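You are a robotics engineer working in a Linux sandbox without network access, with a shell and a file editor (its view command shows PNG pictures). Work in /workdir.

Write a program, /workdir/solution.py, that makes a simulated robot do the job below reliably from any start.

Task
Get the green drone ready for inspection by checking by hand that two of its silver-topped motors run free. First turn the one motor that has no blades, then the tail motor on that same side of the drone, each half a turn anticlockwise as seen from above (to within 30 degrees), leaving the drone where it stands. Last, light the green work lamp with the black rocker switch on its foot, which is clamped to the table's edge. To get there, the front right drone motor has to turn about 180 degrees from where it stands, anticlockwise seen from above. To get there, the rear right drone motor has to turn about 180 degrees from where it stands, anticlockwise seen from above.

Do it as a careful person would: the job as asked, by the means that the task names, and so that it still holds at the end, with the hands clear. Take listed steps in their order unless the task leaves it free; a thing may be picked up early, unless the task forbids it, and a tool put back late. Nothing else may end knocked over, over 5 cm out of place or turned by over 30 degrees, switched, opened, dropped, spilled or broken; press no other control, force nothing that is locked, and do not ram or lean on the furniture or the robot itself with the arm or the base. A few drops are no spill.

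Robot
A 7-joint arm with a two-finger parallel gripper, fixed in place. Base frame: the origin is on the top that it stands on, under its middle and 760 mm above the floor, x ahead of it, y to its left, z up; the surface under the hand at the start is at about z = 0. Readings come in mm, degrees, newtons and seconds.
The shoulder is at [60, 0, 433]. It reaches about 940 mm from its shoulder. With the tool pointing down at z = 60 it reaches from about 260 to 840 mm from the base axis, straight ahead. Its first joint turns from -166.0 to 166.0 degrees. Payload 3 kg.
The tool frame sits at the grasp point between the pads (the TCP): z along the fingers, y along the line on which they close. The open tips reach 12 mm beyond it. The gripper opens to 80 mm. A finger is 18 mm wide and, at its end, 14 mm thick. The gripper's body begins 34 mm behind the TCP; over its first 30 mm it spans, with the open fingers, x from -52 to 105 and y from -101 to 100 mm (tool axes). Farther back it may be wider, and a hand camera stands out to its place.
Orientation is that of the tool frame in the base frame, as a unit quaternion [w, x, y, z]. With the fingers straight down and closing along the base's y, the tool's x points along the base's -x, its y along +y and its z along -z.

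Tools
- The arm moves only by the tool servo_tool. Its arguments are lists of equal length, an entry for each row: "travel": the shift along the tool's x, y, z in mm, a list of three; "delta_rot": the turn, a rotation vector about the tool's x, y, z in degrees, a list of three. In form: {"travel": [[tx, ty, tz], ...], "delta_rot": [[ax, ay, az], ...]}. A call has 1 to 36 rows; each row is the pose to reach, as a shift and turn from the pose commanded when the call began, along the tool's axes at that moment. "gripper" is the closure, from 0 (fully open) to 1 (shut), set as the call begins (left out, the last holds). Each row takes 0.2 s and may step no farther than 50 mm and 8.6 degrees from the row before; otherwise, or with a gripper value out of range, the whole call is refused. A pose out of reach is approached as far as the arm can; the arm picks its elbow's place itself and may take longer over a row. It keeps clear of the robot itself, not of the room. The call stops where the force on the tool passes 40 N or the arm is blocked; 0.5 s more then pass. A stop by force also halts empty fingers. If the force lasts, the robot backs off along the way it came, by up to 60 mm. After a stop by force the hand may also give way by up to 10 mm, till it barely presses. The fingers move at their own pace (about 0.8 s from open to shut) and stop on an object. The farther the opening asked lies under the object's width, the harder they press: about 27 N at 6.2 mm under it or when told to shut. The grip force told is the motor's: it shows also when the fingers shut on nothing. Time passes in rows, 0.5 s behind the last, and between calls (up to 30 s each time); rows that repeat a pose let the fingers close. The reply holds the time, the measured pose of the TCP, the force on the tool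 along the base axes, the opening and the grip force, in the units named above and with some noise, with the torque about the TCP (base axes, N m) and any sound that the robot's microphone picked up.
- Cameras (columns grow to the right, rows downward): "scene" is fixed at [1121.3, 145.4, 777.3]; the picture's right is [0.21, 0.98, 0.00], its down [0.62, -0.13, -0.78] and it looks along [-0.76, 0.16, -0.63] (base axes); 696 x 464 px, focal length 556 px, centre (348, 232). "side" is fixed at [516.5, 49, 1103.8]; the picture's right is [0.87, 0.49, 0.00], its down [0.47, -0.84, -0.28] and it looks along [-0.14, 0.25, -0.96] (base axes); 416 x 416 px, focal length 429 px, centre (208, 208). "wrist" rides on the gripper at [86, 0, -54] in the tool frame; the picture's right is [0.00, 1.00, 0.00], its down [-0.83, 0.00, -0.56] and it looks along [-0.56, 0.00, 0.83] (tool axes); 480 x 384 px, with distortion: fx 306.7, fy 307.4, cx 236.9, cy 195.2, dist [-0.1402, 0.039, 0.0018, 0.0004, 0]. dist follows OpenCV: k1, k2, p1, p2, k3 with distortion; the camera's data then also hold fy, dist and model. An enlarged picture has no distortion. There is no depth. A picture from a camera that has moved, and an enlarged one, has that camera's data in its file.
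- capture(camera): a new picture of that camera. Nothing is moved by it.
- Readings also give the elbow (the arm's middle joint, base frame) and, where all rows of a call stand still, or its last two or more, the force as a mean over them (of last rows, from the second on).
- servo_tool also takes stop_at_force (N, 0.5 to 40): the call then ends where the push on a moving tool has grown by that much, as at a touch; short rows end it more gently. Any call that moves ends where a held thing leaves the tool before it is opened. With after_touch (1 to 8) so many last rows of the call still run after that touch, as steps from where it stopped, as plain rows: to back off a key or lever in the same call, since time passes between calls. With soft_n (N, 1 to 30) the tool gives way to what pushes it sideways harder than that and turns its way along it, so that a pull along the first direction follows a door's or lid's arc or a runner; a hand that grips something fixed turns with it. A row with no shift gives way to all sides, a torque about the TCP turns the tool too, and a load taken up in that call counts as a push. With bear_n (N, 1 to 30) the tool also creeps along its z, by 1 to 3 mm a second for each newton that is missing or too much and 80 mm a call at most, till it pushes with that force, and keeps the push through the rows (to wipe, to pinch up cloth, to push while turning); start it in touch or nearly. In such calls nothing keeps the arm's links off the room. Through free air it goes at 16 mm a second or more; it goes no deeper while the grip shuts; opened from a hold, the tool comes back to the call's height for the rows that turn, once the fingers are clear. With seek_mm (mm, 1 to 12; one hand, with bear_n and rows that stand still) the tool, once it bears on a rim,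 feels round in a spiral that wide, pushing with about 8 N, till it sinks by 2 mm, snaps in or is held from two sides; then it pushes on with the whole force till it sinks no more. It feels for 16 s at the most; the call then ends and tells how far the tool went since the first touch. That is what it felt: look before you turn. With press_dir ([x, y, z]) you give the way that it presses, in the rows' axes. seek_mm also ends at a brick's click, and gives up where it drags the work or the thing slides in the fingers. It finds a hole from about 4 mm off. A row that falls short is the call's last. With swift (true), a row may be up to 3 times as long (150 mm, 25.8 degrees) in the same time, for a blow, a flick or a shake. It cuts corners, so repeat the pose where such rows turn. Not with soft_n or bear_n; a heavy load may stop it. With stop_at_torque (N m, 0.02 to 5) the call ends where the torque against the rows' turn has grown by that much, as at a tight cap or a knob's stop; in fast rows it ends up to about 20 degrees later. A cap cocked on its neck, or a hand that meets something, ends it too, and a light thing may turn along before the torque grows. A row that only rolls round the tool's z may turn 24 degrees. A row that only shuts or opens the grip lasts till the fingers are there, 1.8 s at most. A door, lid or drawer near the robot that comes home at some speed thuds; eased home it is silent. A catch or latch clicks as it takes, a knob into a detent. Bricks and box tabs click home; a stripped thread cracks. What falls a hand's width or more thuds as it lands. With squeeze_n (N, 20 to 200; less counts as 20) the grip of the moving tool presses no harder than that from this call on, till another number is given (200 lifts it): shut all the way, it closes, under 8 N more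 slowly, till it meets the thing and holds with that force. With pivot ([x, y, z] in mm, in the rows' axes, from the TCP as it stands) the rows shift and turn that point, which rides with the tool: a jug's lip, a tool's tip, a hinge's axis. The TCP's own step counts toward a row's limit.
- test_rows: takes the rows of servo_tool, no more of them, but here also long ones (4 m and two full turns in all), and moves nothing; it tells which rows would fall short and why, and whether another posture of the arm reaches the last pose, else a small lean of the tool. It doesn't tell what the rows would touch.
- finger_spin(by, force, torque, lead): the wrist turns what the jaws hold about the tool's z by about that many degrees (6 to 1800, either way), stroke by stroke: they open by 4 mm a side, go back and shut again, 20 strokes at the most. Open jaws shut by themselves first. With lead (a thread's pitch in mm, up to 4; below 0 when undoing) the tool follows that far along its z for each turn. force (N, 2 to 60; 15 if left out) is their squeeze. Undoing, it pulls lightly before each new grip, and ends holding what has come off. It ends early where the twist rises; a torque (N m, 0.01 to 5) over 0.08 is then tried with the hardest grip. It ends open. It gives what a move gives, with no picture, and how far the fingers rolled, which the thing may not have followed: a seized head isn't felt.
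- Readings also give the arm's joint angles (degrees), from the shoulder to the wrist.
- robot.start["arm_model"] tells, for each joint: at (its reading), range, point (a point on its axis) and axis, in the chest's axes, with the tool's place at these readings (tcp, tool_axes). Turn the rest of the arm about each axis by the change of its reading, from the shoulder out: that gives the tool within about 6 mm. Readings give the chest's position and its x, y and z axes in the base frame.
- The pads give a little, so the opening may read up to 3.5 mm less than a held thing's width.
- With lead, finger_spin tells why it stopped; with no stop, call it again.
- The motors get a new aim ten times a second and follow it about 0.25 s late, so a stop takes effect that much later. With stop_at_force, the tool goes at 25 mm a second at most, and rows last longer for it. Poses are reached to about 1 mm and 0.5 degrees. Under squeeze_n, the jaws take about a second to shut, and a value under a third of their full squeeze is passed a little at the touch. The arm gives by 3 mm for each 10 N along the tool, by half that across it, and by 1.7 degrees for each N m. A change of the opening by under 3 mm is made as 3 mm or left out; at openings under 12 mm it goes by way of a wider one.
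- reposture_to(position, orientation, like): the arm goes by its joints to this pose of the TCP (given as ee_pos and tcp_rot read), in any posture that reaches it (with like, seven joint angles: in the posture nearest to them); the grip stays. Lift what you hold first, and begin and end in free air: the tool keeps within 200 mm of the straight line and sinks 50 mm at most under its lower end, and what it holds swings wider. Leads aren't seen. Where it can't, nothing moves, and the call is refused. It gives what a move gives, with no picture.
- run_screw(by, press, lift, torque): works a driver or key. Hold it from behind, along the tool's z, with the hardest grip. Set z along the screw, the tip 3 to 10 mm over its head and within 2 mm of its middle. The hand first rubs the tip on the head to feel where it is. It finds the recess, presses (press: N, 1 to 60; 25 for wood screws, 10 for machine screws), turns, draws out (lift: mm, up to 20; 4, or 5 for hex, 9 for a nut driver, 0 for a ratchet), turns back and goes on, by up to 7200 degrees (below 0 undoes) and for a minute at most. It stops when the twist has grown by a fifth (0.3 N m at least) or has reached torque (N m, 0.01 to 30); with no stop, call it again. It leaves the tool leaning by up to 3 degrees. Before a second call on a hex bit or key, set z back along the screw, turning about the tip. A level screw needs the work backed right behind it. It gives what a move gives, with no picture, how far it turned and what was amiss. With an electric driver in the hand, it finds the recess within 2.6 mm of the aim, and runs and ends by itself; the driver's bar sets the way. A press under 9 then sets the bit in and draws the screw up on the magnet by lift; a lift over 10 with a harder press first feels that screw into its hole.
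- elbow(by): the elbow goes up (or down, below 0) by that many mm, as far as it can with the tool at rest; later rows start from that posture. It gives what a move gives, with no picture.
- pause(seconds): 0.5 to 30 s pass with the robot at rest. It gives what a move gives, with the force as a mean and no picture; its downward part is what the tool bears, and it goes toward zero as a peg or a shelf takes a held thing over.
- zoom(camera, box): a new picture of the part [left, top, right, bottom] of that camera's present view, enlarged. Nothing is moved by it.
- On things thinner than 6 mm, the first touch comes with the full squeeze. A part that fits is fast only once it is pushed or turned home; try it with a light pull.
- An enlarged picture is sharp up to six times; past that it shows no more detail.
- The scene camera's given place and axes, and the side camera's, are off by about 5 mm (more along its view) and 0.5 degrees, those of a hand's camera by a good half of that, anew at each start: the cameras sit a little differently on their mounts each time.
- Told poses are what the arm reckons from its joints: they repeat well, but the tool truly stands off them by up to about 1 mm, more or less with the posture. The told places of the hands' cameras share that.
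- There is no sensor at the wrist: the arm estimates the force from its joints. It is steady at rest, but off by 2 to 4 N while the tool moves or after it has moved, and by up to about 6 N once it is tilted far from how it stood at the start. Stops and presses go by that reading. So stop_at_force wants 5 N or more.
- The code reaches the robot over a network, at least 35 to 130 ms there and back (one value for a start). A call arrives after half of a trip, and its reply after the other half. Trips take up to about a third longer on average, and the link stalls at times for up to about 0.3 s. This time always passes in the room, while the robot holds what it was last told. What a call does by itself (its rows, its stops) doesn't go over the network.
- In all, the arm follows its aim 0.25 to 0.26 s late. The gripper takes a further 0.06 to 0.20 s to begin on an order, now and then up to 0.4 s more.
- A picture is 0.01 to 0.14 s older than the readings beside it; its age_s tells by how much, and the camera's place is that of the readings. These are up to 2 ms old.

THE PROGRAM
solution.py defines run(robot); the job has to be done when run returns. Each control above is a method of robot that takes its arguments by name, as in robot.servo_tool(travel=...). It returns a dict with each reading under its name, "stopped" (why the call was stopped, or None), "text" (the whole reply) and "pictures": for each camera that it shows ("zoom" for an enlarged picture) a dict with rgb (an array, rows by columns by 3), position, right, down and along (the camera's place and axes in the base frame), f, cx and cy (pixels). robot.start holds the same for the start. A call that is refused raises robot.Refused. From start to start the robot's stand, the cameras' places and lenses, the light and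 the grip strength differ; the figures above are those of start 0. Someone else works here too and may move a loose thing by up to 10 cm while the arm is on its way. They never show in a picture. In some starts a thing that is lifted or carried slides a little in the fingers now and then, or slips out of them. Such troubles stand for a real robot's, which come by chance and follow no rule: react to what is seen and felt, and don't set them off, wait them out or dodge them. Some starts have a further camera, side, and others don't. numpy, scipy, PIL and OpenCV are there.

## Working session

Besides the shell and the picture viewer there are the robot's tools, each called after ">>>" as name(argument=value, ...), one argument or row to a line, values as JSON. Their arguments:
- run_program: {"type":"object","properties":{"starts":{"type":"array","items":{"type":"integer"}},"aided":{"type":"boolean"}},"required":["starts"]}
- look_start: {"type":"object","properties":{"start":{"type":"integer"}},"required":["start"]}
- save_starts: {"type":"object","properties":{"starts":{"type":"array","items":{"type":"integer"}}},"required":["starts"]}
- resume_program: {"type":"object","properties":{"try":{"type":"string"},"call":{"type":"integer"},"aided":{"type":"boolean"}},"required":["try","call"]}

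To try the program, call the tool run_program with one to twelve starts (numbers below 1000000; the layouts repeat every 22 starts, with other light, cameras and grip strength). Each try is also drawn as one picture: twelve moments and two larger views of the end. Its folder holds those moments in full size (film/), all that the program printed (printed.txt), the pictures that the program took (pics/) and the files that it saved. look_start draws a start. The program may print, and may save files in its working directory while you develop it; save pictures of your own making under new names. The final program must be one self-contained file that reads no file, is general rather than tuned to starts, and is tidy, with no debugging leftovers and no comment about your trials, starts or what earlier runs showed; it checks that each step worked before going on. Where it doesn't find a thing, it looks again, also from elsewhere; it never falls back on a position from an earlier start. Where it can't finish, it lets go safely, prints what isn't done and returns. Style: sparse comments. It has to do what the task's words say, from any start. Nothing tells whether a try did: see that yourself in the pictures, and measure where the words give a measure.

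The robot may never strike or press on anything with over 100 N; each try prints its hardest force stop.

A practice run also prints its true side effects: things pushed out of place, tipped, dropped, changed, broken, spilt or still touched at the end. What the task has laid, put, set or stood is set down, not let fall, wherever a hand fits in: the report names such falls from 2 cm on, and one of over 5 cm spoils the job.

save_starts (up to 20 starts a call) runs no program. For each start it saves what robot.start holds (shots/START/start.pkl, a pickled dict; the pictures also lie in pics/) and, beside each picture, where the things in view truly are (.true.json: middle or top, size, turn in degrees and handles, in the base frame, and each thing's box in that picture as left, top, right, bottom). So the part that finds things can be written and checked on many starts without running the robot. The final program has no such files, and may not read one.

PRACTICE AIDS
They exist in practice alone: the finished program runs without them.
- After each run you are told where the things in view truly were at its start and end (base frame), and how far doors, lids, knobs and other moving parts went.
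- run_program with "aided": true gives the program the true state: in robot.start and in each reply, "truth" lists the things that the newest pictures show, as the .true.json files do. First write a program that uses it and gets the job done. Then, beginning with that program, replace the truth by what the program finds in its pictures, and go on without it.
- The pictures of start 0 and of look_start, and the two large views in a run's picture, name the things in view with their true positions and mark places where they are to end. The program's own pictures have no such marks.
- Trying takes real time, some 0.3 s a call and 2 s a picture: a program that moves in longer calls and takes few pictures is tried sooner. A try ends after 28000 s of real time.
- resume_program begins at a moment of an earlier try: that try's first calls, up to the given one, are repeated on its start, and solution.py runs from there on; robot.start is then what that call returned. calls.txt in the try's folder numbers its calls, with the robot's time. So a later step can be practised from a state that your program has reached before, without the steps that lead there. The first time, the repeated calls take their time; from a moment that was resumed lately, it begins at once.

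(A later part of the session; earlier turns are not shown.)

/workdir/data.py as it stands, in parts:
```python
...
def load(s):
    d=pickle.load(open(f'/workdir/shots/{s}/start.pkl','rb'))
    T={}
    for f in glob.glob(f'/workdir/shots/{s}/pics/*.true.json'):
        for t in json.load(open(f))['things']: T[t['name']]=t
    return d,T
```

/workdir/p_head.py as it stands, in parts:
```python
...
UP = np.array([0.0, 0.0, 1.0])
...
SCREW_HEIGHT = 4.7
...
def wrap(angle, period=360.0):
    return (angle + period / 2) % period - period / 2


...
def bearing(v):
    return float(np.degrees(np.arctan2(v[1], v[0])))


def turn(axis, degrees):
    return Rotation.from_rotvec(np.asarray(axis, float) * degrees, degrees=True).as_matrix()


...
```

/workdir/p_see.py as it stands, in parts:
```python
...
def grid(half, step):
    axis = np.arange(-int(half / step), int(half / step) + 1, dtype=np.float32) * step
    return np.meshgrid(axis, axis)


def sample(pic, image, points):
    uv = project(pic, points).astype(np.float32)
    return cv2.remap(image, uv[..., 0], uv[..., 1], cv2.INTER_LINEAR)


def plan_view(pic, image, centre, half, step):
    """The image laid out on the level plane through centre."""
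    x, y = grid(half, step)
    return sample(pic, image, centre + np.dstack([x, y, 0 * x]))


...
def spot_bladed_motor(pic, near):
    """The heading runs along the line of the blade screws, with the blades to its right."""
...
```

>>> run_program(
  starts=[2,40,41,42,43,44,45,46],
  aided=true,
)

```text
start 2: the program ran to its end; ended at 146 s after 96 calls; force stops 0; side effects: none; picture: runs/021_start2/film.png
truly, at the start (base frame, mm): front right drone motor middle [445.0, 48.0, 48.0], turned to 0.0 degrees (shut 0.0, open 360.0); rear right drone motor middle [482.0, -70.0, 34.0], turned to 0.0 degrees (shut 0.0, open 360.0); work lamp switch middle [570.0, 610.0, 28.0], turned to -0.0 degrees (shut 0.0, open 20.0); throttle stick middle [231.0, 440.0, 50.0], turned to -0.0 degrees (shut 0.0, open 25.0); yaw stick middle [245.0, 325.0, 50.0], turned to -0.0 degrees (shut 0.0, open 25.0); camera tilt slider middle [215.0, 395.0, 36.0], slid to 0.0 (shut 0.0, open 32.0); remote's MOTORS button middle [190.0, 404.0, 33.0], slid to -0.0 (shut 0.0, open 2.0); remote's LEVEL button middle [193.0, 377.0, 33.0], slid to -0.0 (shut 0.0, open 2.0); remote's POWER button middle [186.0, 432.0, 33.0], slid to -0.0 (shut 0.0, open 2.0); remote's COMPASS button middle [197.0, 349.0, 33.0], slid to -0.0 (shut 0.0, open 2.0); remote's PHOTO button middle [200.0, 321.0, 33.0], slid to -0.0 (shut 0.0, open 2.0); drone remote middle [225.0, 381.0, 16.0], turned -83.0 degrees; dusting brush middle [355.0, 410.0, 8.0], turned -87.0 degrees; rubber stamp middle [380.0, 540.0, 39.0], turned -10.0 degrees; pen middle [425.0, 420.0, 5.0], turned -98.0 degrees; usb stick middle [32.0, 554.0, 9.0], turned 6.0 degrees
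truly, at the end (base frame, mm): front right drone motor middle [445.0, 48.0, 48.0], turned to -0.0 degrees (shut 0.0, open 360.0); rear right drone motor middle [482.0, -70.0, 34.0], turned to 183.3 degrees (shut 0.0, open 360.0); work lamp switch middle [570.0, 610.0, 28.0], turned to -0.0 degrees (shut 0.0, open 20.0); plain right-hand rear propeller middle [492.0, -55.0, 42.0], turned to -8.0 degrees (shut 0.0, open 360.0); plain right-hand rear propeller middle [489.0, -53.0, 40.0], turned to 4.6 degrees (shut 0.0, open 360.0); rear right drone arm middle [459.0, -65.0, 26.0], turned to 51.9 degrees (shut 0.0, open 52.0); clear zip bag middle [442.0, -98.0, 0.0], its own corners [[416.0, -126.0, 0.0], [473.0, -120.0, 1.0], [468.0, -69.0, 0.0], [411.0, -75.0, 0.0]], 100% lying open; screw sachet middle [485.0, -123.0, 3.0], turned 92.0 degrees; drone battery flap middle [402.0, -81.0, 19.0], turned to -0.0 degrees (shut 0.0, open 115.0); dotted left-hand green-tipped propeller middle [547.0, -101.0, 1.0], turned 41.0 degrees; drone battery middle [498.0, 8.0, 10.0], turned -6.0 degrees; dotted left-hand green-tipped propeller middle [513.0, -135.0, 1.0], turned -152.0 degrees; battery catch middle [530.0, 4.0, 18.0], slid to -0.0 (shut 0.0, open 2.0); plain right-hand green-tipped propeller middle [557.0, -97.0, 4.0], turned -137.0 degrees; dotted left-hand green-tipped propeller middle [525.0, -141.0, 1.0], turned -144.0 degrees; green drone middle [383.0, -21.0, 22.0], turned 108.0 degrees
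truly, parts that move: front right drone motor turns from 0 (shut) to 360 (open) degrees: 0 at the start, 0 to 0 on the way, -0 at the end; rear right drone motor turns from 0 (shut) to 360 (open) degrees: 0 at the start, 0 to 183.3 on the way, 183.3 at the end; work lamp switch turns from 0 (shut) to 20 (open) degrees: -0 at the start, -0 to -0 on the way, -0 at the end; throttle stick turns from 0 (shut) to 25 (open) degrees: -0 at the start, -0 to -0 on the way, -0 at the end; yaw stick turns from 0 (shut) to 25 (open) degrees: -0 at the start, -0 to -0 on the way, -0 at the end; camera tilt slider slides from 0 (shut) to 32 (open) mm: 0 at the start, 0 to 0 on the way, 0 at the end; remote's MOTORS button slides from 0 (shut) to 2 (open) mm: -0 at the start, -0 to -0 on the way, -0 at the end; remote's LEVEL button slides from 0 (shut) to 2 (open) mm: -0 at the start, -0 to -0 on the way, -0 at the end

start 40: the program ran to its end; ended at 149 s after 96 calls; force stops 0; side effects: none; picture: runs/021_start40/film.png
truly, at the start (base frame, mm): front right drone motor middle [445.0, 48.0, 48.0], turned to 0.0 degrees (shut 0.0, open 360.0); rear right drone motor middle [482.0, -70.0, 34.0], turned to 0.0 degrees (shut 0.0, open 360.0); work lamp switch middle [570.0, 610.0, 28.0], turned to -0.0 degrees (shut 0.0, open 20.0); yaw stick middle [245.0, 325.0, 50.0], turned to -0.0 degrees (shut 0.0, open 25.0); throttle stick middle [231.0, 440.0, 50.0], turned to -0.0 degrees (shut 0.0, open 25.0); camera tilt slider middle [215.0, 395.0, 36.0], slid to 0.0 (shut 0.0, open 32.0); remote's COMPASS button middle [197.0, 349.0, 33.0], slid to -0.0 (shut 0.0, open 2.0); remote's PHOTO button middle [200.0, 321.0, 33.0], slid to -0.0 (shut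 0.0, open 2.0); dusting brush middle [355.0, 410.0, 8.0], turned -87.0 degrees; remote's LEVEL button middle [193.0, 377.0, 33.0], slid to -0.0 (shut 0.0, open 2.0); remote's MOTORS button middle [190.0, 404.0, 33.0], slid to -0.0 (shut 0.0, open 2.0); drone remote middle [225.0, 381.0, 16.0], turned -83.0 degrees; remote's POWER button middle [186.0, 432.0, 33.0], slid to -0.0 (shut 0.0, open 2.0); pen middle [425.0, 420.0, 5.0], turned -98.0 degrees; rubber stamp middle [380.0, 540.0, 39.0], turned -10.0 degrees; green work lamp plug middle [573.0, 450.0, 58.0], turned -90.0 degrees
truly, at the end (base frame, mm): front right drone motor middle [443.0, 50.0, 48.0], turned to -0.0 degrees (shut 0.0, open 360.0); rear right drone motor middle [481.0, -68.0, 34.0], turned to 180.7 degrees (shut 0.0, open 360.0); work lamp switch middle [570.0, 610.0, 28.0], turned to -0.0 degrees (shut 0.0, open 20.0); plain right-hand rear propeller middle [491.0, -53.0, 42.0], turned to -6.4 degrees (shut 0.0, open 360.0); plain right-hand rear propeller middle [489.0, -51.0, 40.0], turned to 4.3 degrees (shut 0.0, open 360.0); rear right drone arm middle [458.0, -63.0, 26.0], turned to 51.8 degrees (shut 0.0, open 52.0); clear zip bag middle [442.0, -98.0, 0.0], its own corners [[416.0, -126.0, 0.0], [473.0, -120.0, 1.0], [468.0, -69.0, 0.0], [411.0, -75.0, 0.0]], 100% lying open; screw sachet middle [485.0, -123.0, 3.0], turned 92.0 degrees; drone battery flap middle [401.0, -79.0, 19.0], turned to -0.0 degrees (shut 0.0, open 115.0); drone battery middle [498.0, 8.0, 10.0], turned -6.0 degrees; dotted left-hand green-tipped propeller middle [547.0, -101.0, 1.0], turned 41.0 degrees; battery catch middle [530.0, 4.0, 18.0], slid to -0.0 (shut 0.0, open 2.0); dotted left-hand green-tipped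 propeller middle [513.0, -135.0, 1.0], turned -152.0 degrees; plain right-hand green-tipped propeller middle [557.0, -97.0, 4.0], turned -137.0 degrees; dotted left-hand green-tipped propeller middle [525.0, -141.0, 1.0], turned -144.0 degrees; green drone middle [382.0, -20.0, 22.0], turned 108.0 degrees
truly, parts that move: front right drone motor turns from 0 (shut) to 360 (open) degrees: 0 at the start, 0 to 0 on the way, -0 at the end; rear right drone motor turns from 0 (shut) to 360 (open) degrees: 0 at the start, 0 to 180.7 on the way, 180.7 at the end; work lamp switch turns from 0 (shut) to 20 (open) degrees: -0 at the start, -0 to -0 on the way, -0 at the end; yaw stick turns from 0 (shut) to 25 (open) degrees: -0 at the start, -0 to -0 on the way, -0 at the end; throttle stick turns from 0 (shut) to 25 (open) degrees: -0 at the start, -0 to -0 on the way, -0 at the end; camera tilt slider slides from 0 (shut) to 32 (open) mm: 0 at the start, 0 to 0 on the way, 0 at the end; remote's COMPASS button slides from 0 (shut) to 2 (open) mm: -0 at the start, -0 to -0 on the way, -0 at the end; remote's PHOTO button slides from 0 (shut) to 2 (open) mm: -0 at the start, -0 to -0 on the way, -0 at the end

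start 41: the program ran to its end; ended at 151 s after 99 calls; force stops 0; side effects: none; picture: runs/021_start41/film.png
truly, at the start (base frame, mm): front right drone motor middle [445.0, 48.0, 48.0], turned to 0.0 degrees (shut 0.0, open 360.0); rear right drone motor middle [482.0, -70.0, 34.0], turned to 0.0 degrees (shut 0.0, open 360.0); work lamp switch middle [570.0, 610.0, 28.0], turned to -0.0 degrees (shut 0.0, open 20.0); yaw stick middle [245.0, 325.0, 50.0], turned to -0.0 degrees (shut 0.0, open 25.0); remote's PHOTO button middle [200.0, 321.0, 33.0], slid to -0.0 (shut 0.0, open 2.0); remote's COMPASS button middle [197.0, 349.0, 33.0], slid to -0.0 (shut 0.0, open 2.0); camera tilt slider middle [215.0, 395.0, 36.0], slid to 0.0 (shut 0.0, open 32.0); throttle stick middle [231.0, 440.0, 50.0], turned to -0.0 degrees (shut 0.0, open 25.0); remote's LEVEL button middle [193.0, 377.0, 33.0], slid to -0.0 (shut 0.0, open 2.0); drone remote middle [225.0, 381.0, 16.0], turned -83.0 degrees; remote's MOTORS button middle [190.0, 404.0, 33.0], slid to -0.0 (shut 0.0, open 2.0); dusting brush middle [355.0, 410.0, 8.0], turned -87.0 degrees; remote's POWER button middle [186.0, 432.0, 33.0], slid to -0.0 (shut 0.0, open 2.0); blue pry stick middle [454.0, 203.0, 3.0], turned 99.0 degrees; pen middle [425.0, 420.0, 5.0], turned -98.0 degrees; white usb lead middle [426.0, 121.0, 7.0]
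truly, at the end (base frame, mm): front right drone motor middle [445.0, 48.0, 48.0], turned to 0.0 degrees (shut 0.0, open 360.0); rear right drone motor middle [481.0, -70.0, 34.0], turned to 180.9 degrees (shut 0.0, open 360.0); work lamp switch middle [570.0, 610.0, 28.0], turned to -0.0 degrees (shut 0.0, open 20.0); plain right-hand rear propeller middle [492.0, -55.0, 42.0], turned to -7.0 degrees (shut 0.0, open 360.0); plain right-hand rear propeller middle [478.0, -54.0, 40.0], turned to 35.0 degrees (shut 0.0, open 360.0); rear right drone arm middle [458.0, -65.0, 26.0], turned to 51.9 degrees (shut 0.0, open 52.0); clear zip bag middle [442.0, -98.0, 0.0], its own corners [[416.0, -126.0, 0.0], [473.0, -120.0, 1.0], [468.0, -69.0, 0.0], [411.0, -75.0, 0.0]], 100% lying open; screw sachet middle [485.0, -123.0, 3.0], turned 92.0 degrees; drone battery flap middle [401.0, -80.0, 19.0], turned to -0.0 degrees (shut 0.0, open 115.0); dotted left-hand green-tipped propeller middle [547.0, -101.0, 1.0], turned 41.0 degrees; drone battery middle [498.0, 8.0, 10.0], turned -6.0 degrees; dotted left-hand green-tipped propeller middle [513.0, -135.0, 1.0], turned -152.0 degrees; battery catch middle [530.0, 4.0, 18.0], slid to -0.0 (shut 0.0, open 2.0); plain right-hand green-tipped propeller middle [557.0, -97.0, 4.0], turned -137.0 degrees; dotted left-hand green-tipped propeller middle [525.0, -141.0, 1.0], turned -144.0 degrees; green drone middle [383.0, -20.0, 22.0], turned 107.0 degrees
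truly, parts that move: front right drone motor turns from 0 (shut) to 360 (open) degrees: 0 at the start, 0 to 0 on the way, 0 at the end; rear right drone motor turns from 0 (shut) to 360 (open) degrees: 0 at the start, -0.7 to 181 on the way, 180.9 at the end; work lamp switch turns from 0 (shut) to 20 (open) degrees: -0 at the start, -0 to -0 on the way, -0 at the end; yaw stick turns from 0 (shut) to 25 (open) degrees: -0 at the start, -0 to -0 on the way, -0 at the end; remote's PHOTO button slides from 0 (shut) to 2 (open) mm: -0 at the start, -0 to -0 on the way, -0 at the end; remote's COMPASS button slides from 0 (shut) to 2 (open) mm: -0 at the start, -0 to -0 on the way, -0 at the end; camera tilt slider slides from 0 (shut) to 32 (open) mm: 0 at the start, 0 to 0 on the way, 0 at the end; throttle stick turns from 0 (shut) to 25 (open) degrees: -0 at the start, -0 to -0 on the way, -0 at the end

start 42: the program ran to its end; ended at 142 s after 94 calls; force stops 0; side effects: none; picture: runs/021_start42/film.png
truly, at the start (base frame, mm): front right drone motor middle [445.0, 48.0, 48.0], turned to 0.0 degrees (shut 0.0, open 360.0); rear right drone motor middle [482.0, -69.0, 34.0], turned to 0.0 degrees (shut 0.0, open 360.0); work lamp switch middle [570.0, 610.0, 28.0], turned to -0.0 degrees (shut 0.0, open 20.0); throttle stick middle [231.0, 440.0, 50.0], turned to -0.0 degrees (shut 0.0, open 25.0); yaw stick middle [245.0, 325.0, 50.0], turned to -0.0 degrees (shut 0.0, open 25.0); camera tilt slider middle [215.0, 396.0, 36.0], slid to 0.0 (shut 0.0, open 32.0); remote's MOTORS button middle [190.0, 405.0, 33.0], slid to -0.0 (shut 0.0, open 2.0); remote's LEVEL button middle [193.0, 377.0, 33.0], slid to -0.0 (shut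 0.0, open 2.0); remote's POWER button middle [186.0, 432.0, 33.0], slid to -0.0 (shut 0.0, open 2.0); remote's COMPASS button middle [197.0, 349.0, 33.0], slid to -0.0 (shut 0.0, open 2.0); remote's PHOTO button middle [200.0, 321.0, 33.0], slid to -0.0 (shut 0.0, open 2.0); drone remote middle [225.0, 381.0, 16.0], turned -83.0 degrees; dusting brush middle [355.0, 410.0, 8.0], turned -87.0 degrees; rubber stamp middle [380.0, 540.0, 39.0], turned -10.0 degrees; pen middle [425.0, 420.0, 5.0], turned -98.0 degrees; service card middle [250.0, 630.0, 0.0], turned -86.0 degrees
truly, at the end (base frame, mm): front right drone motor middle [444.0, 50.0, 48.0], turned to -0.0 degrees (shut 0.0, open 360.0); rear right drone motor middle [482.0, -68.0, 34.0], turned to 182.3 degrees (shut 0.0, open 360.0); work lamp switch middle [570.0, 610.0, 28.0], turned to -0.0 degrees (shut 0.0, open 20.0); plain right-hand rear propeller middle [492.0, -53.0, 42.0], turned to -7.8 degrees (shut 0.0, open 360.0); plain right-hand rear propeller middle [489.0, -52.0, 40.0], turned to 3.3 degrees (shut 0.0, open 360.0); rear right drone arm middle [459.0, -63.0, 26.0], turned to 51.7 degrees (shut 0.0, open 52.0); clear zip bag middle [442.0, -97.0, 0.0], its own corners [[416.0, -126.0, 0.0], [473.0, -120.0, 1.0], [469.0, -69.0, 0.0], [411.0, -75.0, 0.0]], 100% lying open; screw sachet middle [485.0, -123.0, 3.0], turned 92.0 degrees; drone battery flap middle [402.0, -80.0, 19.0], turned to -0.0 degrees (shut 0.0, open 115.0); drone battery middle [498.0, 8.0, 10.0], turned -6.0 degrees; dotted left-hand green-tipped propeller middle [547.0, -100.0, 1.0], turned 41.0 degrees; battery catch middle [530.0, 5.0, 18.0], slid to -0.0 (shut 0.0, open 2.0); dotted left-hand green-tipped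 propeller middle [513.0, -135.0, 1.0], turned -152.0 degrees; plain right-hand green-tipped propeller middle [557.0, -97.0, 4.0], turned -137.0 degrees; dotted left-hand green-tipped propeller middle [525.0, -141.0, 1.0], turned -144.0 degrees; green drone middle [383.0, -20.0, 22.0], turned 108.0 degrees
truly, parts that move: front right drone motor turns from 0 (shut) to 360 (open) degrees: 0 at the start, 0 to 0 on the way, -0 at the end; rear right drone motor turns from 0 (shut) to 360 (open) degrees: 0 at the start, 0 to 182.3 on the way, 182.3 at the end; work lamp switch turns from 0 (shut) to 20 (open) degrees: -0 at the start, -0 to -0 on the way, -0 at the end; throttle stick turns from 0 (shut) to 25 (open) degrees: -0 at the start, -0 to -0 on the way, -0 at the end; yaw stick turns from 0 (shut) to 25 (open) degrees: -0 at the start, -0 to -0 on the way, -0 at the end; camera tilt slider slides from 0 (shut) to 32 (open) mm: 0 at the start, 0 to 0 on the way, 0 at the end; remote's MOTORS button slides from 0 (shut) to 2 (open) mm: -0 at the start, -0 to -0 on the way, -0 at the end; remote's LEVEL button slides from 0 (shut) to 2 (open) mm: -0 at the start, -0 to -0 on the way, -0 at the end

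start 43: the program ran to its end; ended at 145 s after 97 calls; force stops 0; side effects: none; picture: runs/021_start43/film.png
truly, at the start (base frame, mm): front right drone motor middle [445.0, 48.0, 48.0], turned to 0.0 degrees (shut 0.0, open 360.0); rear right drone motor middle [482.0, -70.0, 34.0], turned to 0.0 degrees (shut 0.0, open 360.0); work lamp switch middle [570.0, 610.0, 28.0], turned to -0.0 degrees (shut 0.0, open 20.0); front right drone arm middle [437.0, 43.0, 35.0], turned to 90.0 degrees (shut 0.0, open 90.0); lens filter middle [510.0, 52.0, 22.0], turned 21.0 degrees; lens filter middle [498.0, 82.0, 23.0], turned 21.0 degrees; lens filter middle [536.0, 62.0, 18.0], turned 22.0 degrees; lens filter middle [524.0, 92.0, 20.0], turned 21.0 degrees; battery catch middle [530.0, 4.0, 18.0], slid to -0.0 (shut 0.0, open 2.0); filter case middle [534.0, 78.0, 16.0], turned 21.0 degrees; lens filter middle [563.0, 72.0, 15.0], turned 21.0 degrees; lens filter middle [550.0, 103.0, 16.0], turned 21.0 degrees; plain right-hand rear propeller middle [473.0, -86.0, 42.0], turned to 0.0 degrees (shut 0.0, open 360.0); plain right-hand rear propeller middle [473.0, -86.0, 40.0], turned to 0.0 degrees (shut 0.0, open 360.0); drone battery middle [498.0, 8.0, 10.0], turned -6.0 degrees; battery catch middle [609.0, 5.0, 18.0], slid to -0.0 (shut 0.0, open 2.0)
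truly, at the end (base frame, mm): front right drone motor middle [444.0, 49.0, 48.0], turned to -0.0 degrees (shut 0.0, open 360.0); rear right drone motor middle [482.0, -68.0, 34.0], turned to 181.6 degrees (shut 0.0, open 360.0); work lamp switch middle [570.0, 610.0, 28.0], turned to -0.0 degrees (shut 0.0, open 20.0); plain right-hand rear propeller middle [492.0, -53.0, 42.0], turned to -8.4 degrees (shut 0.0, open 360.0); plain right-hand rear propeller middle [489.0, -51.0, 40.0], turned to 3.5 degrees (shut 0.0, open 360.0); rear right drone arm middle [459.0, -63.0, 26.0], turned to 51.9 degrees (shut 0.0, open 52.0); clear zip bag middle [442.0, -98.0, 0.0], its own corners [[416.0, -126.0, 0.0], [473.0, -120.0, 1.0], [468.0, -69.0, 0.0], [411.0, -75.0, 0.0]], 100% lying open; screw sachet middle [485.0, -123.0, 3.0], turned 92.0 degrees; drone battery flap middle [402.0, -80.0, 19.0], turned to -0.0 degrees (shut 0.0, open 115.0); drone battery middle [498.0, 8.0, 10.0], turned -6.0 degrees; dotted left-hand green-tipped propeller middle [547.0, -101.0, 1.0], turned 41.0 degrees; battery catch middle [530.0, 4.0, 18.0], slid to -0.0 (shut 0.0, open 2.0); dotted left-hand green-tipped propeller middle [513.0, -135.0, 1.0], turned -152.0 degrees; plain right-hand green-tipped propeller middle [557.0, -97.0, 4.0], turned -137.0 degrees; dotted left-hand green-tipped propeller middle [525.0, -141.0, 1.0], turned -144.0 degrees; green drone middle [383.0, -20.0, 22.0], turned 108.0 degrees
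truly, parts that move: front right drone motor turns from 0 (shut) to 360 (open) degrees: 0 at the start, 0 to 0 on the way, -0 at the end; rear right drone motor turns from 0 (shut) to 360 (open) degrees: 0 at the start, 0 to 181.6 on the way, 181.6 at the end; work lamp switch turns from 0 (shut) to 20 (open) degrees: -0 at the start, -0 to -0 on the way, -0 at the end; front right drone arm turns from 0 (shut) to 90 (open) degrees: 90 at the start, 90 to 90 on the way, 90 at the end; battery catch slides from 0 (shut) to 2 (open) mm: -0 at the start, -0 to -0 on the way, -0 at the end; plain right-hand rear propeller turns from 0 (shut) to 360 (open) degrees: 0 at the start, 0 to 0 on the way, 0 at the end; plain right-hand rear propeller turns from 0 (shut) to 360 (open) degrees: 0 at the start, 0 to 0 on the way, 0 at the end; plain right-hand front propeller turns from 0 (shut) to 360 (open) degrees: -0 at the start, -0 to -0 on the way, -0 at the end

start 44: the program ran to its end; ended at 143 s after 95 calls; force stops 0; side effects: none; picture: runs/021_start44/film.png
truly, at the start (base frame, mm): front right drone motor middle [445.0, 98.0, 48.0], turned to 0.0 degrees (shut 0.0, open 360.0); rear right drone motor middle [482.0, -20.0, 34.0], turned to 0.0 degrees (shut 0.0, open 360.0); work lamp switch middle [570.0, 660.0, 28.0], turned to -0.0 degrees (shut 0.0, open 20.0); plain right-hand rear propeller middle [473.0, -36.0, 42.0], turned to 0.0 degrees (shut 0.0, open 360.0); plain right-hand rear propeller middle [473.0, -36.0, 40.0], turned to 0.0 degrees (shut 0.0, open 360.0); rear right drone arm middle [459.0, -14.0, 26.0], turned to 52.0 degrees (shut 0.0, open 52.0); dotted left-hand rear propeller middle [348.0, -76.0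, 42.0], turned to -0.0 degrees (shut 0.0, open 360.0); dotted left-hand rear propeller middle [348.0, -75.0, 40.0], turned to -0.0 degrees (shut 0.0, open 360.0); drone battery flap middle [403.0, -31.0, 19.0], turned to -0.0 degrees (shut 0.0, open 115.0); drone power button middle [377.0, 51.0, 44.0], slid to -0.0 (shut 0.0, open 2.0); rear left drone motor middle [331.0, -67.0, 34.0], turned to -0.0 degrees (shut 0.0, open 360.0); rear left drone arm middle [347.0, -50.0, 26.0], turned to 52.0 degrees (shut 0.0, open 52.0); green drone middle [384.0, 29.0, 22.0], turned 108.0 degrees; screw sachet middle [485.0, -73.0, 3.0], turned 92.0 degrees; plain right-hand front propeller middle [307.0, 34.0, 54.0], turned to -0.0 degrees (shut 0.0, open 360.0); plain right-hand front propeller middle [303.0, 34.0, 56.0], turned to -0.0 degrees (shut 0.0, open 360.0)
truly, at the end (base frame, mm): front right drone motor middle [446.0, 99.0, 48.0], turned to -0.0 degrees (shut 0.0, open 360.0); rear right drone motor middle [481.0, -20.0, 34.0], turned to 181.6 degrees (shut 0.0, open 360.0); work lamp switch middle [570.0, 660.0, 28.0], turned to -0.0 degrees (shut 0.0, open 20.0); plain right-hand rear propeller middle [491.0, -5.0, 42.0], turned to -7.3 degrees (shut 0.0, open 360.0); plain right-hand rear propeller middle [488.0, -3.0, 40.0], turned to 5.5 degrees (shut 0.0, open 360.0); rear right drone arm middle [458.0, -14.0, 26.0], turned to 51.9 degrees (shut 0.0, open 52.0); clear zip bag middle [442.0, -48.0, 0.0], its own corners [[416.0, -76.0, 0.0], [473.0, -70.0, 1.0], [469.0, -19.0, 0.0], [411.0, -25.0, 0.0]], 100% lying open; screw sachet middle [485.0, -73.0, 3.0], turned 92.0 degrees; drone battery flap middle [401.0, -30.0, 19.0], turned to -0.0 degrees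 (shut 0.0, open 115.0); dotted left-hand green-tipped propeller middle [547.0, -51.0, 1.0], turned 41.0 degrees; drone battery middle [498.0, 58.0, 10.0], turned -6.0 degrees; battery catch middle [530.0, 54.0, 18.0], slid to -0.0 (shut 0.0, open 2.0); dotted left-hand green-tipped propeller middle [513.0, -85.0, 1.0], turned -152.0 degrees; plain right-hand green-tipped propeller middle [557.0, -47.0, 4.0], turned -137.0 degrees; dotted left-hand green-tipped propeller middle [525.0, -91.0, 1.0], turned -144.0 degrees; green drone middle [383.0, 31.0, 22.0], turned 107.0 degrees
truly, parts that move: front right drone motor turns from 0 (shut) to 360 (open) degrees: 0 at the start, 0 to 0 on the way, -0 at the end; rear right drone motor turns from 0 (shut) to 360 (open) degrees: 0 at the start, 0 to 181.7 on the way, 181.6 at the end; work lamp switch turns from 0 (shut) to 20 (open) degrees: -0 at the start, -0 to -0 on the way, -0 at the end; plain right-hand rear propeller turns from 0 (shut) to 360 (open) degrees: 0 at the start, -0.8 to 0 on the way, -0.8 at the end; plain right-hand rear propeller turns from 0 (shut) to 360 (open) degrees: 0 at the start, 0 to 5.6 on the way, 5.6 at the end; rear right drone arm turns from 0 (shut) to 52 (open) degrees: 52 at the start, 51.7 to 52 on the way, 51.9 at the end; dotted left-hand rear propeller turns from 0 (shut) to 360 (open) degrees: -0 at the start, -0 to -0 on the way, -0 at the end; dotted left-hand rear propeller turns from 0 (shut) to 360 (open) degrees: -0 at the start, -0 to -0 on the way, -0 at the end

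start 45: the program ran to its end; ended at 138 s after 94 calls; force stops 0; side effects: none; picture: runs/021_start45/film.png
truly, at the start (base frame, mm): front right drone motor middle [445.0, -2.0, 48.0], turned to 0.0 degrees (shut 0.0, open 360.0); rear right drone motor middle [482.0, -120.0, 34.0], turned to 0.0 degrees (shut 0.0, open 360.0); work lamp switch middle [570.0, 560.0, 28.0], turned to -0.0 degrees (shut 0.0, open 20.0); front right drone arm middle [437.0, -7.0, 35.0], turned to 90.0 degrees (shut 0.0, open 90.0); lens filter middle [498.0, 32.0, 23.0], turned 21.0 degrees; lens filter middle [510.0, 2.0, 22.0], turned 21.0 degrees; drone power button middle [377.0, -49.0, 44.0], slid to -0.0 (shut 0.0, open 2.0); lens filter middle [524.0, 42.0, 20.0], turned 21.0 degrees; lens filter middle [536.0, 12.0, 18.0], turned 22.0 degrees; battery catch middle [530.0, -46.0, 18.0], slid to -0.0 (shut 0.0, open 2.0); filter case middle [534.0, 28.0, 16.0], turned 21.0 degrees; plain right-hand rear propeller middle [473.0, -136.0, 42.0], turned to 0.0 degrees (shut 0.0, open 360.0); plain right-hand rear propeller middle [473.0, -136.0, 40.0], turned to 0.0 degrees (shut 0.0, open 360.0); drone battery middle [498.0, -42.0, 10.0], turned -6.0 degrees; lens filter middle [550.0, 53.0, 16.0], turned 21.0 degrees; rear right drone arm middle [459.0, -114.0, 26.0], turned to 52.0 degrees (shut 0.0, open 52.0)
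truly, at the end (base frame, mm): front right drone motor middle [444.0, -1.0, 48.0], turned to -0.0 degrees (shut 0.0, open 360.0); rear right drone motor middle [481.0, -120.0, 34.0], turned to 181.6 degrees (shut 0.0, open 360.0); work lamp switch middle [570.0, 560.0, 28.0], turned to -0.0 degrees (shut 0.0, open 20.0); plain right-hand rear propeller middle [492.0, -105.0, 42.0], turned to -8.6 degrees (shut 0.0, open 360.0); plain right-hand rear propeller middle [488.0, -103.0, 40.0], turned to 4.9 degrees (shut 0.0, open 360.0); rear right drone arm middle [458.0, -114.0, 26.0], turned to 51.8 degrees (shut 0.0, open 52.0); clear zip bag middle [442.0, -148.0, 0.0], its own corners [[416.0, -176.0, 0.0], [473.0, -170.0, 1.0], [468.0, -119.0, 0.0], [411.0, -125.0, 0.0]], 100% lying open; screw sachet middle [485.0, -173.0, 3.0], turned 92.0 degrees; drone battery flap middle [401.0, -130.0, 19.0], turned to -0.0 degrees (shut 0.0, open 115.0); drone battery middle [498.0, -42.0, 10.0], turned -6.0 degrees; dotted left-hand green-tipped propeller middle [547.0, -151.0, 1.0], turned 41.0 degrees; battery catch middle [530.0, -46.0, 18.0], slid to -0.0 (shut 0.0, open 2.0); dotted left-hand green-tipped propeller middle [513.0, -185.0, 1.0], turned -152.0 degrees; plain right-hand green-tipped propeller middle [557.0, -147.0, 4.0], turned -137.0 degrees; dotted left-hand green-tipped propeller middle [525.0, -191.0, 1.0], turned -144.0 degrees; green drone middle [382.0, -70.0, 22.0], turned 107.0 degrees
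truly, parts that move: front right drone motor turns from 0 (shut) to 360 (open) degrees: 0 at the start, 0 to 0 on the way, -0 at the end; rear right drone motor turns from 0 (shut) to 360 (open) degrees: 0 at the start, 0 to 181.7 on the way, 181.6 at the end; work lamp switch turns from 0 (shut) to 20 (open) degrees: -0 at the start, -0 to -0 on the way, -0 at the end; front right drone arm turns from 0 (shut) to 90 (open) degrees: 90 at the start, 90 to 90 on the way, 90 at the end; drone power button slides from 0 (shut) to 2 (open) mm: -0 at the start, -0 to -0 on the way, -0 at the end; battery catch slides from 0 (shut) to 2 (open) mm: -0 at the start, -0 to -0 on the way, -0 at the end; plain right-hand rear propeller turns from 0 (shut) to 360 (open) degrees: 0 at the start, -1.2 to 0 on the way, -1.2 at the end; plain right-hand rear propeller turns from 0 (shut) to 360 (open) degrees: 0 at the start, 0 to 4.7 on the way, 4.7 at the end

start 46: the program ran to its end; ended at 145 s after 98 calls; force stops 0; side effects: none; picture: runs/021_start46/film.png
truly, at the start (base frame, mm): front right drone motor middle [445.0, 48.0, 48.0], turned to 0.0 degrees (shut 0.0, open 360.0); work lamp switch middle [570.0, 610.0, 28.0], turned to -0.0 degrees (shut 0.0, open 20.0); yaw stick middle [245.0, 325.0, 50.0], turned to -0.0 degrees (shut 0.0, open 25.0); throttle stick middle [231.0, 440.0, 50.0], turned to -0.0 degrees (shut 0.0, open 25.0); dusting brush middle [355.0, 410.0, 8.0], turned -87.0 degrees; remote's COMPASS button middle [197.0, 349.0, 33.0], slid to -0.0 (shut 0.0, open 2.0); remote's LEVEL button middle [193.0, 377.0, 33.0], slid to -0.0 (shut 0.0, open 2.0); remote's MOTORS button middle [190.0, 404.0, 33.0], slid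 to -0.0 (shut 0.0, open 2.0); drone remote middle [225.0, 381.0, 16.0], turned -83.0 degrees; remote's POWER button middle [186.0, 432.0, 33.0], slid to -0.0 (shut 0.0, open 2.0); pen middle [425.0, 420.0, 5.0], turned -98.0 degrees; rubber stamp middle [380.0, 540.0, 39.0], turned -10.0 degrees; green work lamp plug middle [573.0, 450.0, 58.0], turned -90.0 degrees; blue pry stick middle [454.0, 203.0, 3.0], turned 99.0 degrees; black usb plug middle [539.0, 292.0, 4.0], turned 130.0 degrees; small black plug middle [472.0, 172.0, 3.0], turned -155.0 degrees
truly, at the end (base frame, mm): front right drone motor middle [445.0, 48.0, 48.0], turned to -0.0 degrees (shut 0.0, open 360.0); rear right drone motor middle [481.0, -70.0, 34.0], turned to 183.2 degrees (shut 0.0, open 360.0); work lamp switch middle [570.0, 610.0, 28.0], turned to -0.0 degrees (shut 0.0, open 20.0); plain right-hand rear propeller middle [492.0, -55.0, 42.0], turned to -10.0 degrees (shut 0.0, open 360.0); plain right-hand rear propeller middle [488.0, -53.0, 40.0], turned to 4.8 degrees (shut 0.0, open 360.0); rear right drone arm middle [458.0, -64.0, 26.0], turned to 52.0 degrees (shut 0.0, open 52.0); clear zip bag middle [442.0, -98.0, 0.0], its own corners [[416.0, -126.0, 0.0], [473.0, -120.0, 1.0], [468.0, -69.0, 0.0], [411.0, -75.0, 0.0]], 100% lying open; screw sachet middle [485.0, -123.0, 3.0], turned 92.0 degrees; drone battery flap middle [401.0, -80.0, 19.0], turned to -0.0 degrees (shut 0.0, open 115.0); dotted left-hand green-tipped propeller middle [547.0, -101.0, 1.0], turned 41.0 degrees; dotted left-hand green-tipped propeller middle [513.0, -135.0, 1.0], turned -152.0 degrees; drone battery middle [498.0, 8.0, 10.0], turned -6.0 degrees; battery catch middle [530.0, 4.0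, 18.0], slid to -0.0 (shut 0.0, open 2.0); plain right-hand green-tipped propeller middle [557.0, -97.0, 4.0], turned -137.0 degrees; dotted left-hand green-tipped propeller middle [525.0, -141.0, 1.0], turned -144.0 degrees; green drone middle [383.0, -20.0, 22.0], turned 107.0 degrees
truly, parts that move: front right drone motor turns from 0 (shut) to 360 (open) degrees: 0 at the start, 0 to 0 on the way, -0 at the end; work lamp switch turns from 0 (shut) to 20 (open) degrees: -0 at the start, -0 to -0 on the way, -0 at the end; yaw stick turns from 0 (shut) to 25 (open) degrees: -0 at the start, -0 to -0 on the way, -0 at the end; throttle stick turns from 0 (shut) to 25 (open) degrees: -0 at the start, -0 to -0 on the way, -0 at the end; remote's COMPASS button slides from 0 (shut) to 2 (open) mm: -0 at the start, -0 to -0 on the way, -0 at the end; remote's LEVEL button slides from 0 (shut) to 2 (open) mm: -0 at the start, -0 to -0 on the way, -0 at the end; remote's MOTORS button slides from 0 (shut) to 2 (open) mm: -0 at the start, -0 to -0 on the way, -0 at the end; remote's POWER button slides from 0 (shut) to 2 (open) mm: -0 at the start, -0 to -0 on the way, -0 at the end
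```

```bash
cd /workdir && cat > rdata.py <<'EOF'
import pickle,glob,json,numpy as np
from PIL import Image
def rear_set():
    D=[]
    for f in sorted(glob.glob('runs/021_start*/log.pkl')):
        s=f.split('start')[1].split('/')[0]
        for i,l in enumerate(pickle.load(open(f,'rb'))): D.append((f'{s}.{i}',l['pic'],l['pivot'].astype(float),l['now']-31,l['heading']))
    for f in sorted(glob.glob('runs/01[01]_start*/log.pkl')):
        s=f.split('start')[1].split('/')[0]
        for i,l in enumerate(pickle.load(open(f,'rb'))):
            if l['tag']=='rr':
                t=[t for t in l['truth'] if t['name']=='rear right drone motor'][0]
                D.append((f'o{s}.{i}',l['pic'],np.array(t['pivot'],float),t['now']-31,np.degrees(np.arctan2(l['rot'][1,1],l['rot'][0,1]))-90))
    for n,p,h in ((71,(483.4,-71,38),-31),(84,(483.4,-71,38),-31),(96,(483.4,-71,38),-31),(99,(483.4,-71,38),-31),(112,(484,-70.3,38),63),(116,(484,-70.3,38),63),(128,(485,-67,38),148)):
        j=json.load(open(f'runs/020_start2/pics/{n:03d}_zoom.json')); pic={k:np.array(v) if isinstance(v,list) else v for k,v in j.items()}
        pic['rgb']=np.array(Image.open(f'runs/020_start2/pics/{n:03d}_zoom.png').convert('RGB'))
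        D.append((f'u2.{n}',pic,np.array(p,float),h,np.degrees(np.arctan2(pic['along'][1],pic['along'][0]))))
    return D
EOF
cat > s7.py <<'EOF'
import sys
exec(open('p_head.py').read()); exec(open('p_see.py').read())
if len(sys.argv)>1: exec(open(sys.argv[1]).read())
from rdata import rear_set
import time
np.set_printoptions(precision=1,suppress=True,linewidth=200)
D=rear_set(); R=[]; t=time.time()
for n,pic,p,h,hh in D:
    a=spot_bladed_motor(pic,p+[3,-4,0]); e=wrap(a.heading-h); d=np.hypot(*(a.pos-p)[:2]); R.append((a.score,e,d))
    if abs(e)>6 or a.score<0.58 or (d>2.8 and n[0] not in 'ou'): print(n,'%.2f %.0f %.1f rel %.0f'%(a.score,e,d,wrap(hh-h)),end=' | ')
R=np.array(R); ok=np.abs(R[:,1])<10
print('\n',len(D),'bad',(~ok).sum(),'score pct',np.percentile(R[ok,0]*100,[0,2,10,50]),'err',np.percentile(R[ok,1],[0,2,50,98,100]),'t %.2f'%((time.time()-t)/len(D)))
EOF
python3 s7.py
```

```text
2.2 0.63 38 8.3 rel 45 | 2.5 0.47 -4 1.8 rel 138 | 2.11 0.67 -37 3.5 rel -74 | 2.14 0.60 -129 4.7 rel 19 | 2.15 0.43 -12 6.3 rel 50 | 2.23 0.57 60 9.0 rel -23 | 40.5 0.51 -1 0.6 rel 138 | 40.15 0.50 -2 0.3 rel 52 | 41.0 0.54 5 0.3 rel -17 | 41.5 0.51 -1 1.1 rel 138 | 41.15 0.49 -67 9.4 rel 53 | 42.5 0.48 -51 9.6 rel 139 | 42.15 0.48 -2 0.4 rel 51 | 43.5 0.50 -1 1.0 rel 139 | 43.15 0.51 -2 0.1 rel 52 | 44.5 0.53 -2 1.8 rel 145 | 45.0 0.44 -55 7.1 rel -24 | 45.10 0.53 -11 7.8 rel -111 | 45.15 0.45 95 13.2 rel 44 | 45.20 0.53 -2 0.6 rel 164 | 46.5 0.52 -1 1.8 rel 138 | 46.15 0.53 -2 1.2 rel 50 | u2.71 0.47 -5 5.7 rel 140 | u2.84 0.46 -5 5.3 rel 140 | u2.116 0.69 -38 5.4 rel -74 | 
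 263 bad 11 score pct [46.5 50.1 64.  79.9] err [-4.9 -2.4 -0.9  0.9  4.6] t 0.21
```

```bash
cd /workdir && cat > s8.py <<'EOF'
exec(open('p_head.py').read()); exec(open('p_see.py').read())
from rdata import rear_set
from PIL import Image
D=rear_set(); names='2.2 2.5 2.11 2.14 2.15 2.23 41.0 41.15 42.5 45.0 45.10 45.15 45.20 44.3 46.7 43.9 40.22 41.24'.split()
T=[]
for n,pic,p,h,hh in D:
    if n not in names: continue
    a,b=grid(18,0.13); P=p+SCREW_HEIGHT*UP+np.dstack([a,-b,0*a])@turn(UP,h).T
    im=sample(pic,pic['rgb'],P); im=(255*(im/255.)**0.7).astype(np.uint8).copy()
    cv2.putText(im,'%s %.0f'%(n,wrap(hh-h)),(4,18),0,0.6,(255,255,0),1); T.append(im)
Image.fromarray(np.vstack([np.hstack(T[i:i+6]) for i in range(0,18,6)])).save('v/m.png')
EOF
python3 s8.py
```

```text
(no output)
```

View /workdir/v/m.png

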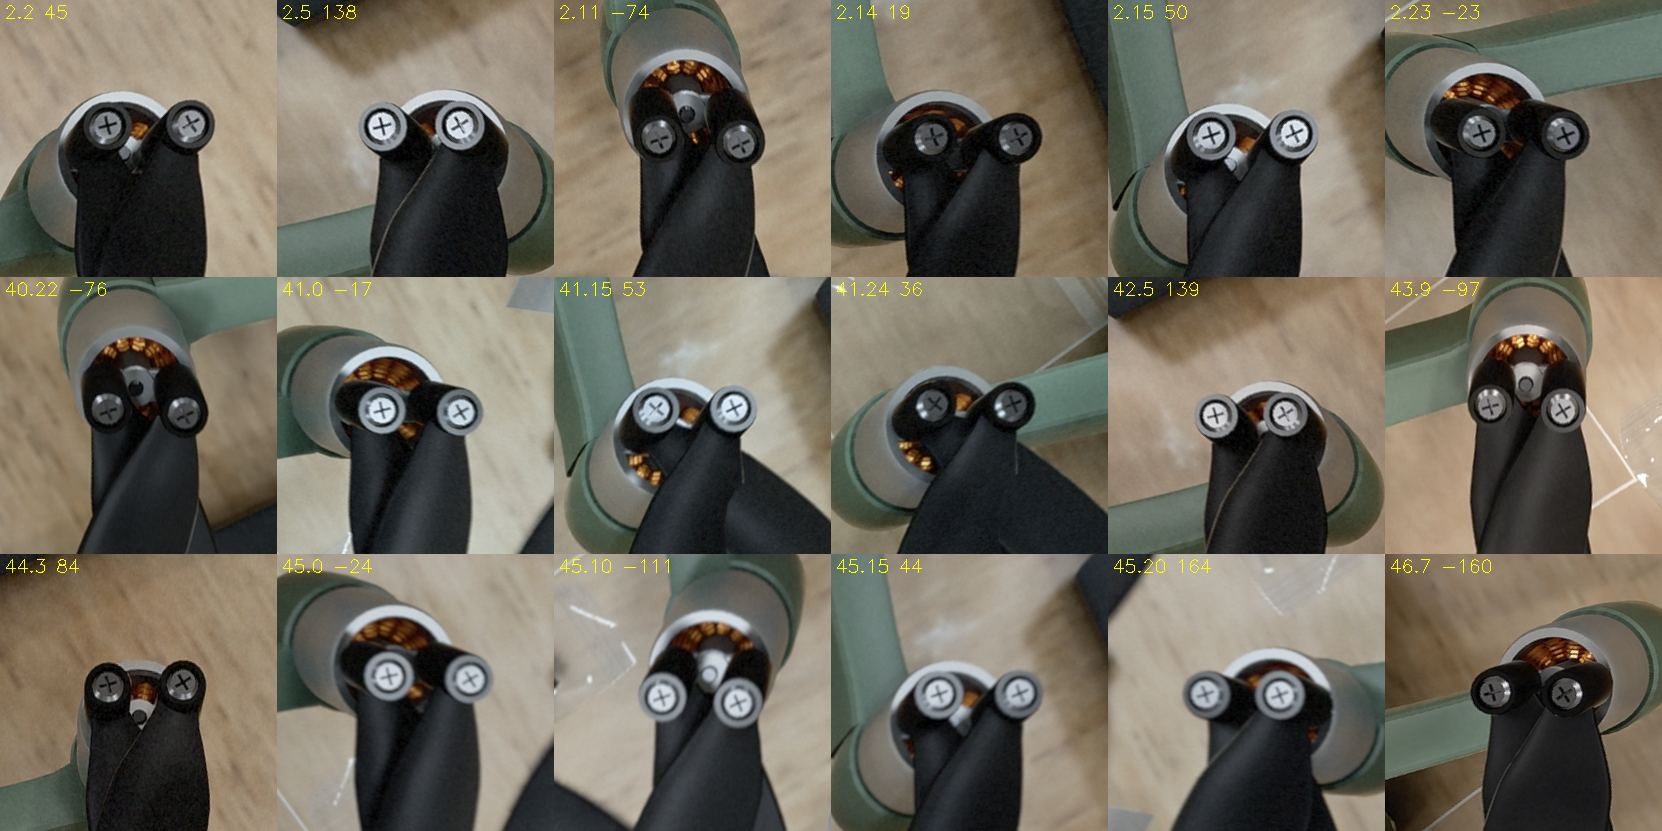

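```bash
cd /workdir && cat > r2.py <<'EOF'
import os
EPS=float(os.environ.get('EPS',0.1)); R0=float(os.environ.get('R0',1.6)); R1=float(os.environ.get('R1',3.3)); WI=float(os.environ.get('WI',1)); BL=float(os.environ.get('BL',1.2))
def roundness(view, step):
    """How much each place looks like a cross-head screw: round edges outside, spokes inside."""
    gy, gx = np.gradient(view, step)
    edges = (gx + 1j * gy) ** 2 / (gx * gx + gy * gy + EPS ** 2)
    x, y = grid(3.5, step)
    r = np.hypot(x, y)
    weight = (1.0 * ((r > R0) & (r < R1)) - WI * ((r > 0.4) & (r < 1.2))) / (r + 1e-3)
    rings = np.exp(2j * np.arctan2(y, x)) * weight / np.abs(weight).sum()
    return sum(cv2.filter2D(np.float32(part(edges)), -1, np.float32(part(rings))) for part in (np.real, np.imag))

def pairs(pic, near):
    level, step = near + SCREW_HEIGHT * UP, 0.125
    light = np.log(cv2.GaussianBlur(pic["rgb"].mean(2).astype(np.float32), (0, 0), BL) + 20)
    view = plan_view(pic, light, level, 22, step)
    score = roundness(view, step)
    rows, columns = np.nonzero((score == cv2.dilate(score, np.ones((13, 13)))) & (score > 0.1))
    x, y = grid(22, step)
    screws = [(score[r, c], level + [x[r, c], y[r, c], 0]) for r, c in zip(rows, columns)]
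    a, b = grid(3, 0.5)
    out=[]
    for s0, p0 in screws:
        for s1, p1 in screws:
            if abs(np.linalg.norm(p1 - p0) - 9.6) < 1.0:
                heading = bearing(p1 - p0); mid=(p0+p1)/2
                left,right=(np.median(sample(pic, light, mid + np.dstack([a, b + 10 * side, 0 * a - 2]) @ turn(UP,heading).T)) for side in (1,-1))
                out.append((min(s0,s1),(s0+s1)/2,left-right,np.median(light)-right,mid-SCREW_HEIGHT*UP,heading,np.linalg.norm(p1-p0)))
    return out
EOF
cat > s9.py <<'EOF'
import sys
exec(open('p_head.py').read()); exec(open('p_see.py').read()); exec(open('r2.py').read())
from rdata import rear_set
np.set_printoptions(precision=2,suppress=True,linewidth=200)
D=rear_set(); G=[];B=[]; miss=[]
for n,pic,p,h,hh in D:
    P=pairs(pic,p+[3,-4,0]); lim=3.5 if n[0] not in 'ou' else 8
    g=[q for q in P if abs(wrap(q[5]-h))<8 and np.hypot(*(q[4]-p)[:2])<lim]
    b=[q for q in P if not (abs(wrap(q[5]-h,180))<8 and np.hypot(*(q[4]-p)[:2])<lim) and q[3]>0.4]
    if not g: miss.append(n); continue
    g=max(g,key=lambda q:q[1]); G.append(g[:4]+(wrap(g[5]-h),g[6]))
    B.append((max([q[0] for q in b]+[0]),max([q[1] for q in b]+[0]), g[0]-max([q[0] for q in b]+[0])))
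print('miss',miss); print('true min,mean,l-r,med-r,err,len\n',np.percentile(G,[0,2,50,100],axis=0).T); print('false\n',np.percentile(B,[0,2,50,98,100],axis=0).T)
EOF
for e in "EPS=0.1" "EPS=0.2" "EPS=0.05" "WI=0" ; do (env $e python3 s9.py > /tmp/o_$e.txt 2>&1 &) ; done; sleep 45; for e in "EPS=0.1" "EPS=0.2" "EPS=0.05" "WI=0"; do echo $e; cat /tmp/o_$e.txt; done
```

```text
EPS=0.1
EPS=0.2
EPS=0.05
WI=0
```

```bash
sleep 30; nproc; for e in "EPS=0.1" "EPS=0.2" "EPS=0.05" "WI=0"; do echo $e; cat /tmp/o_$e.txt; done; ps aux | grep s9 | head -5
```

```text
2
EPS=0.1
EPS=0.2
miss ['2.0', '2.1', '2.11', '2.12', '2.13', '2.15', '2.23', '41.22', '45.1', '45.12', '45.14']
true min,mean,l-r,med-r,err,len
 [[ 0.1   0.13  0.47  0.56]
 [ 0.13  0.14  0.49  0.57]
 [ 0.49  0.56  1.11  1.77]
 [ 0.7   0.75  1.13  1.63]
 [-6.62 -4.86 -0.86  7.1 ]
 [ 8.79  9.11  9.84 10.59]]
false
 [[ 0.11  0.13  0.19  0.26  0.28]
 [ 0.13  0.27  0.34  0.39  0.41]
 [-0.1  -0.03  0.28  0.39  0.41]]
EPS=0.05
WI=0
agent     3498  0.0  0.0   4320  2668 ?        S    06:02   0:00 grep s9
```

```bash
sleep 20; for e in "EPS=0.1" "EPS=0.05" "WI=0"; do echo $e; cat /tmp/o_$e.txt; done; cd /workdir; cat > s10.py <<'EOF'
exec(open('p_head.py').read()); exec(open('p_see.py').read()); exec(open('r2.py').read())
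from rdata import rear_set
from PIL import Image
D=rear_set(); names='2.0 2.1 2.11 2.15 41.22 45.1 45.12 45.14'.split()
T=[]
for n,pic,p,h,hh in D:
    if n not in names: continue
    light = np.log(cv2.GaussianBlur(pic["rgb"].mean(2).astype(np.float32), (0, 0), BL) + 20)
    v=plan_view(pic,light,p+SCREW_HEIGHT*UP,12,0.125); s=roundness(v,0.125)
    im=np.vstack([np.clip((v-3)*100,0,255),np.clip(s*400,0,255)]).astype(np.uint8); T.append(im)
Image.fromarray(np.hstack(T)).save('v/m.png')
EOF
python3 s10.py
```

```text
EPS=0.1
EPS=0.05
WI=0
```

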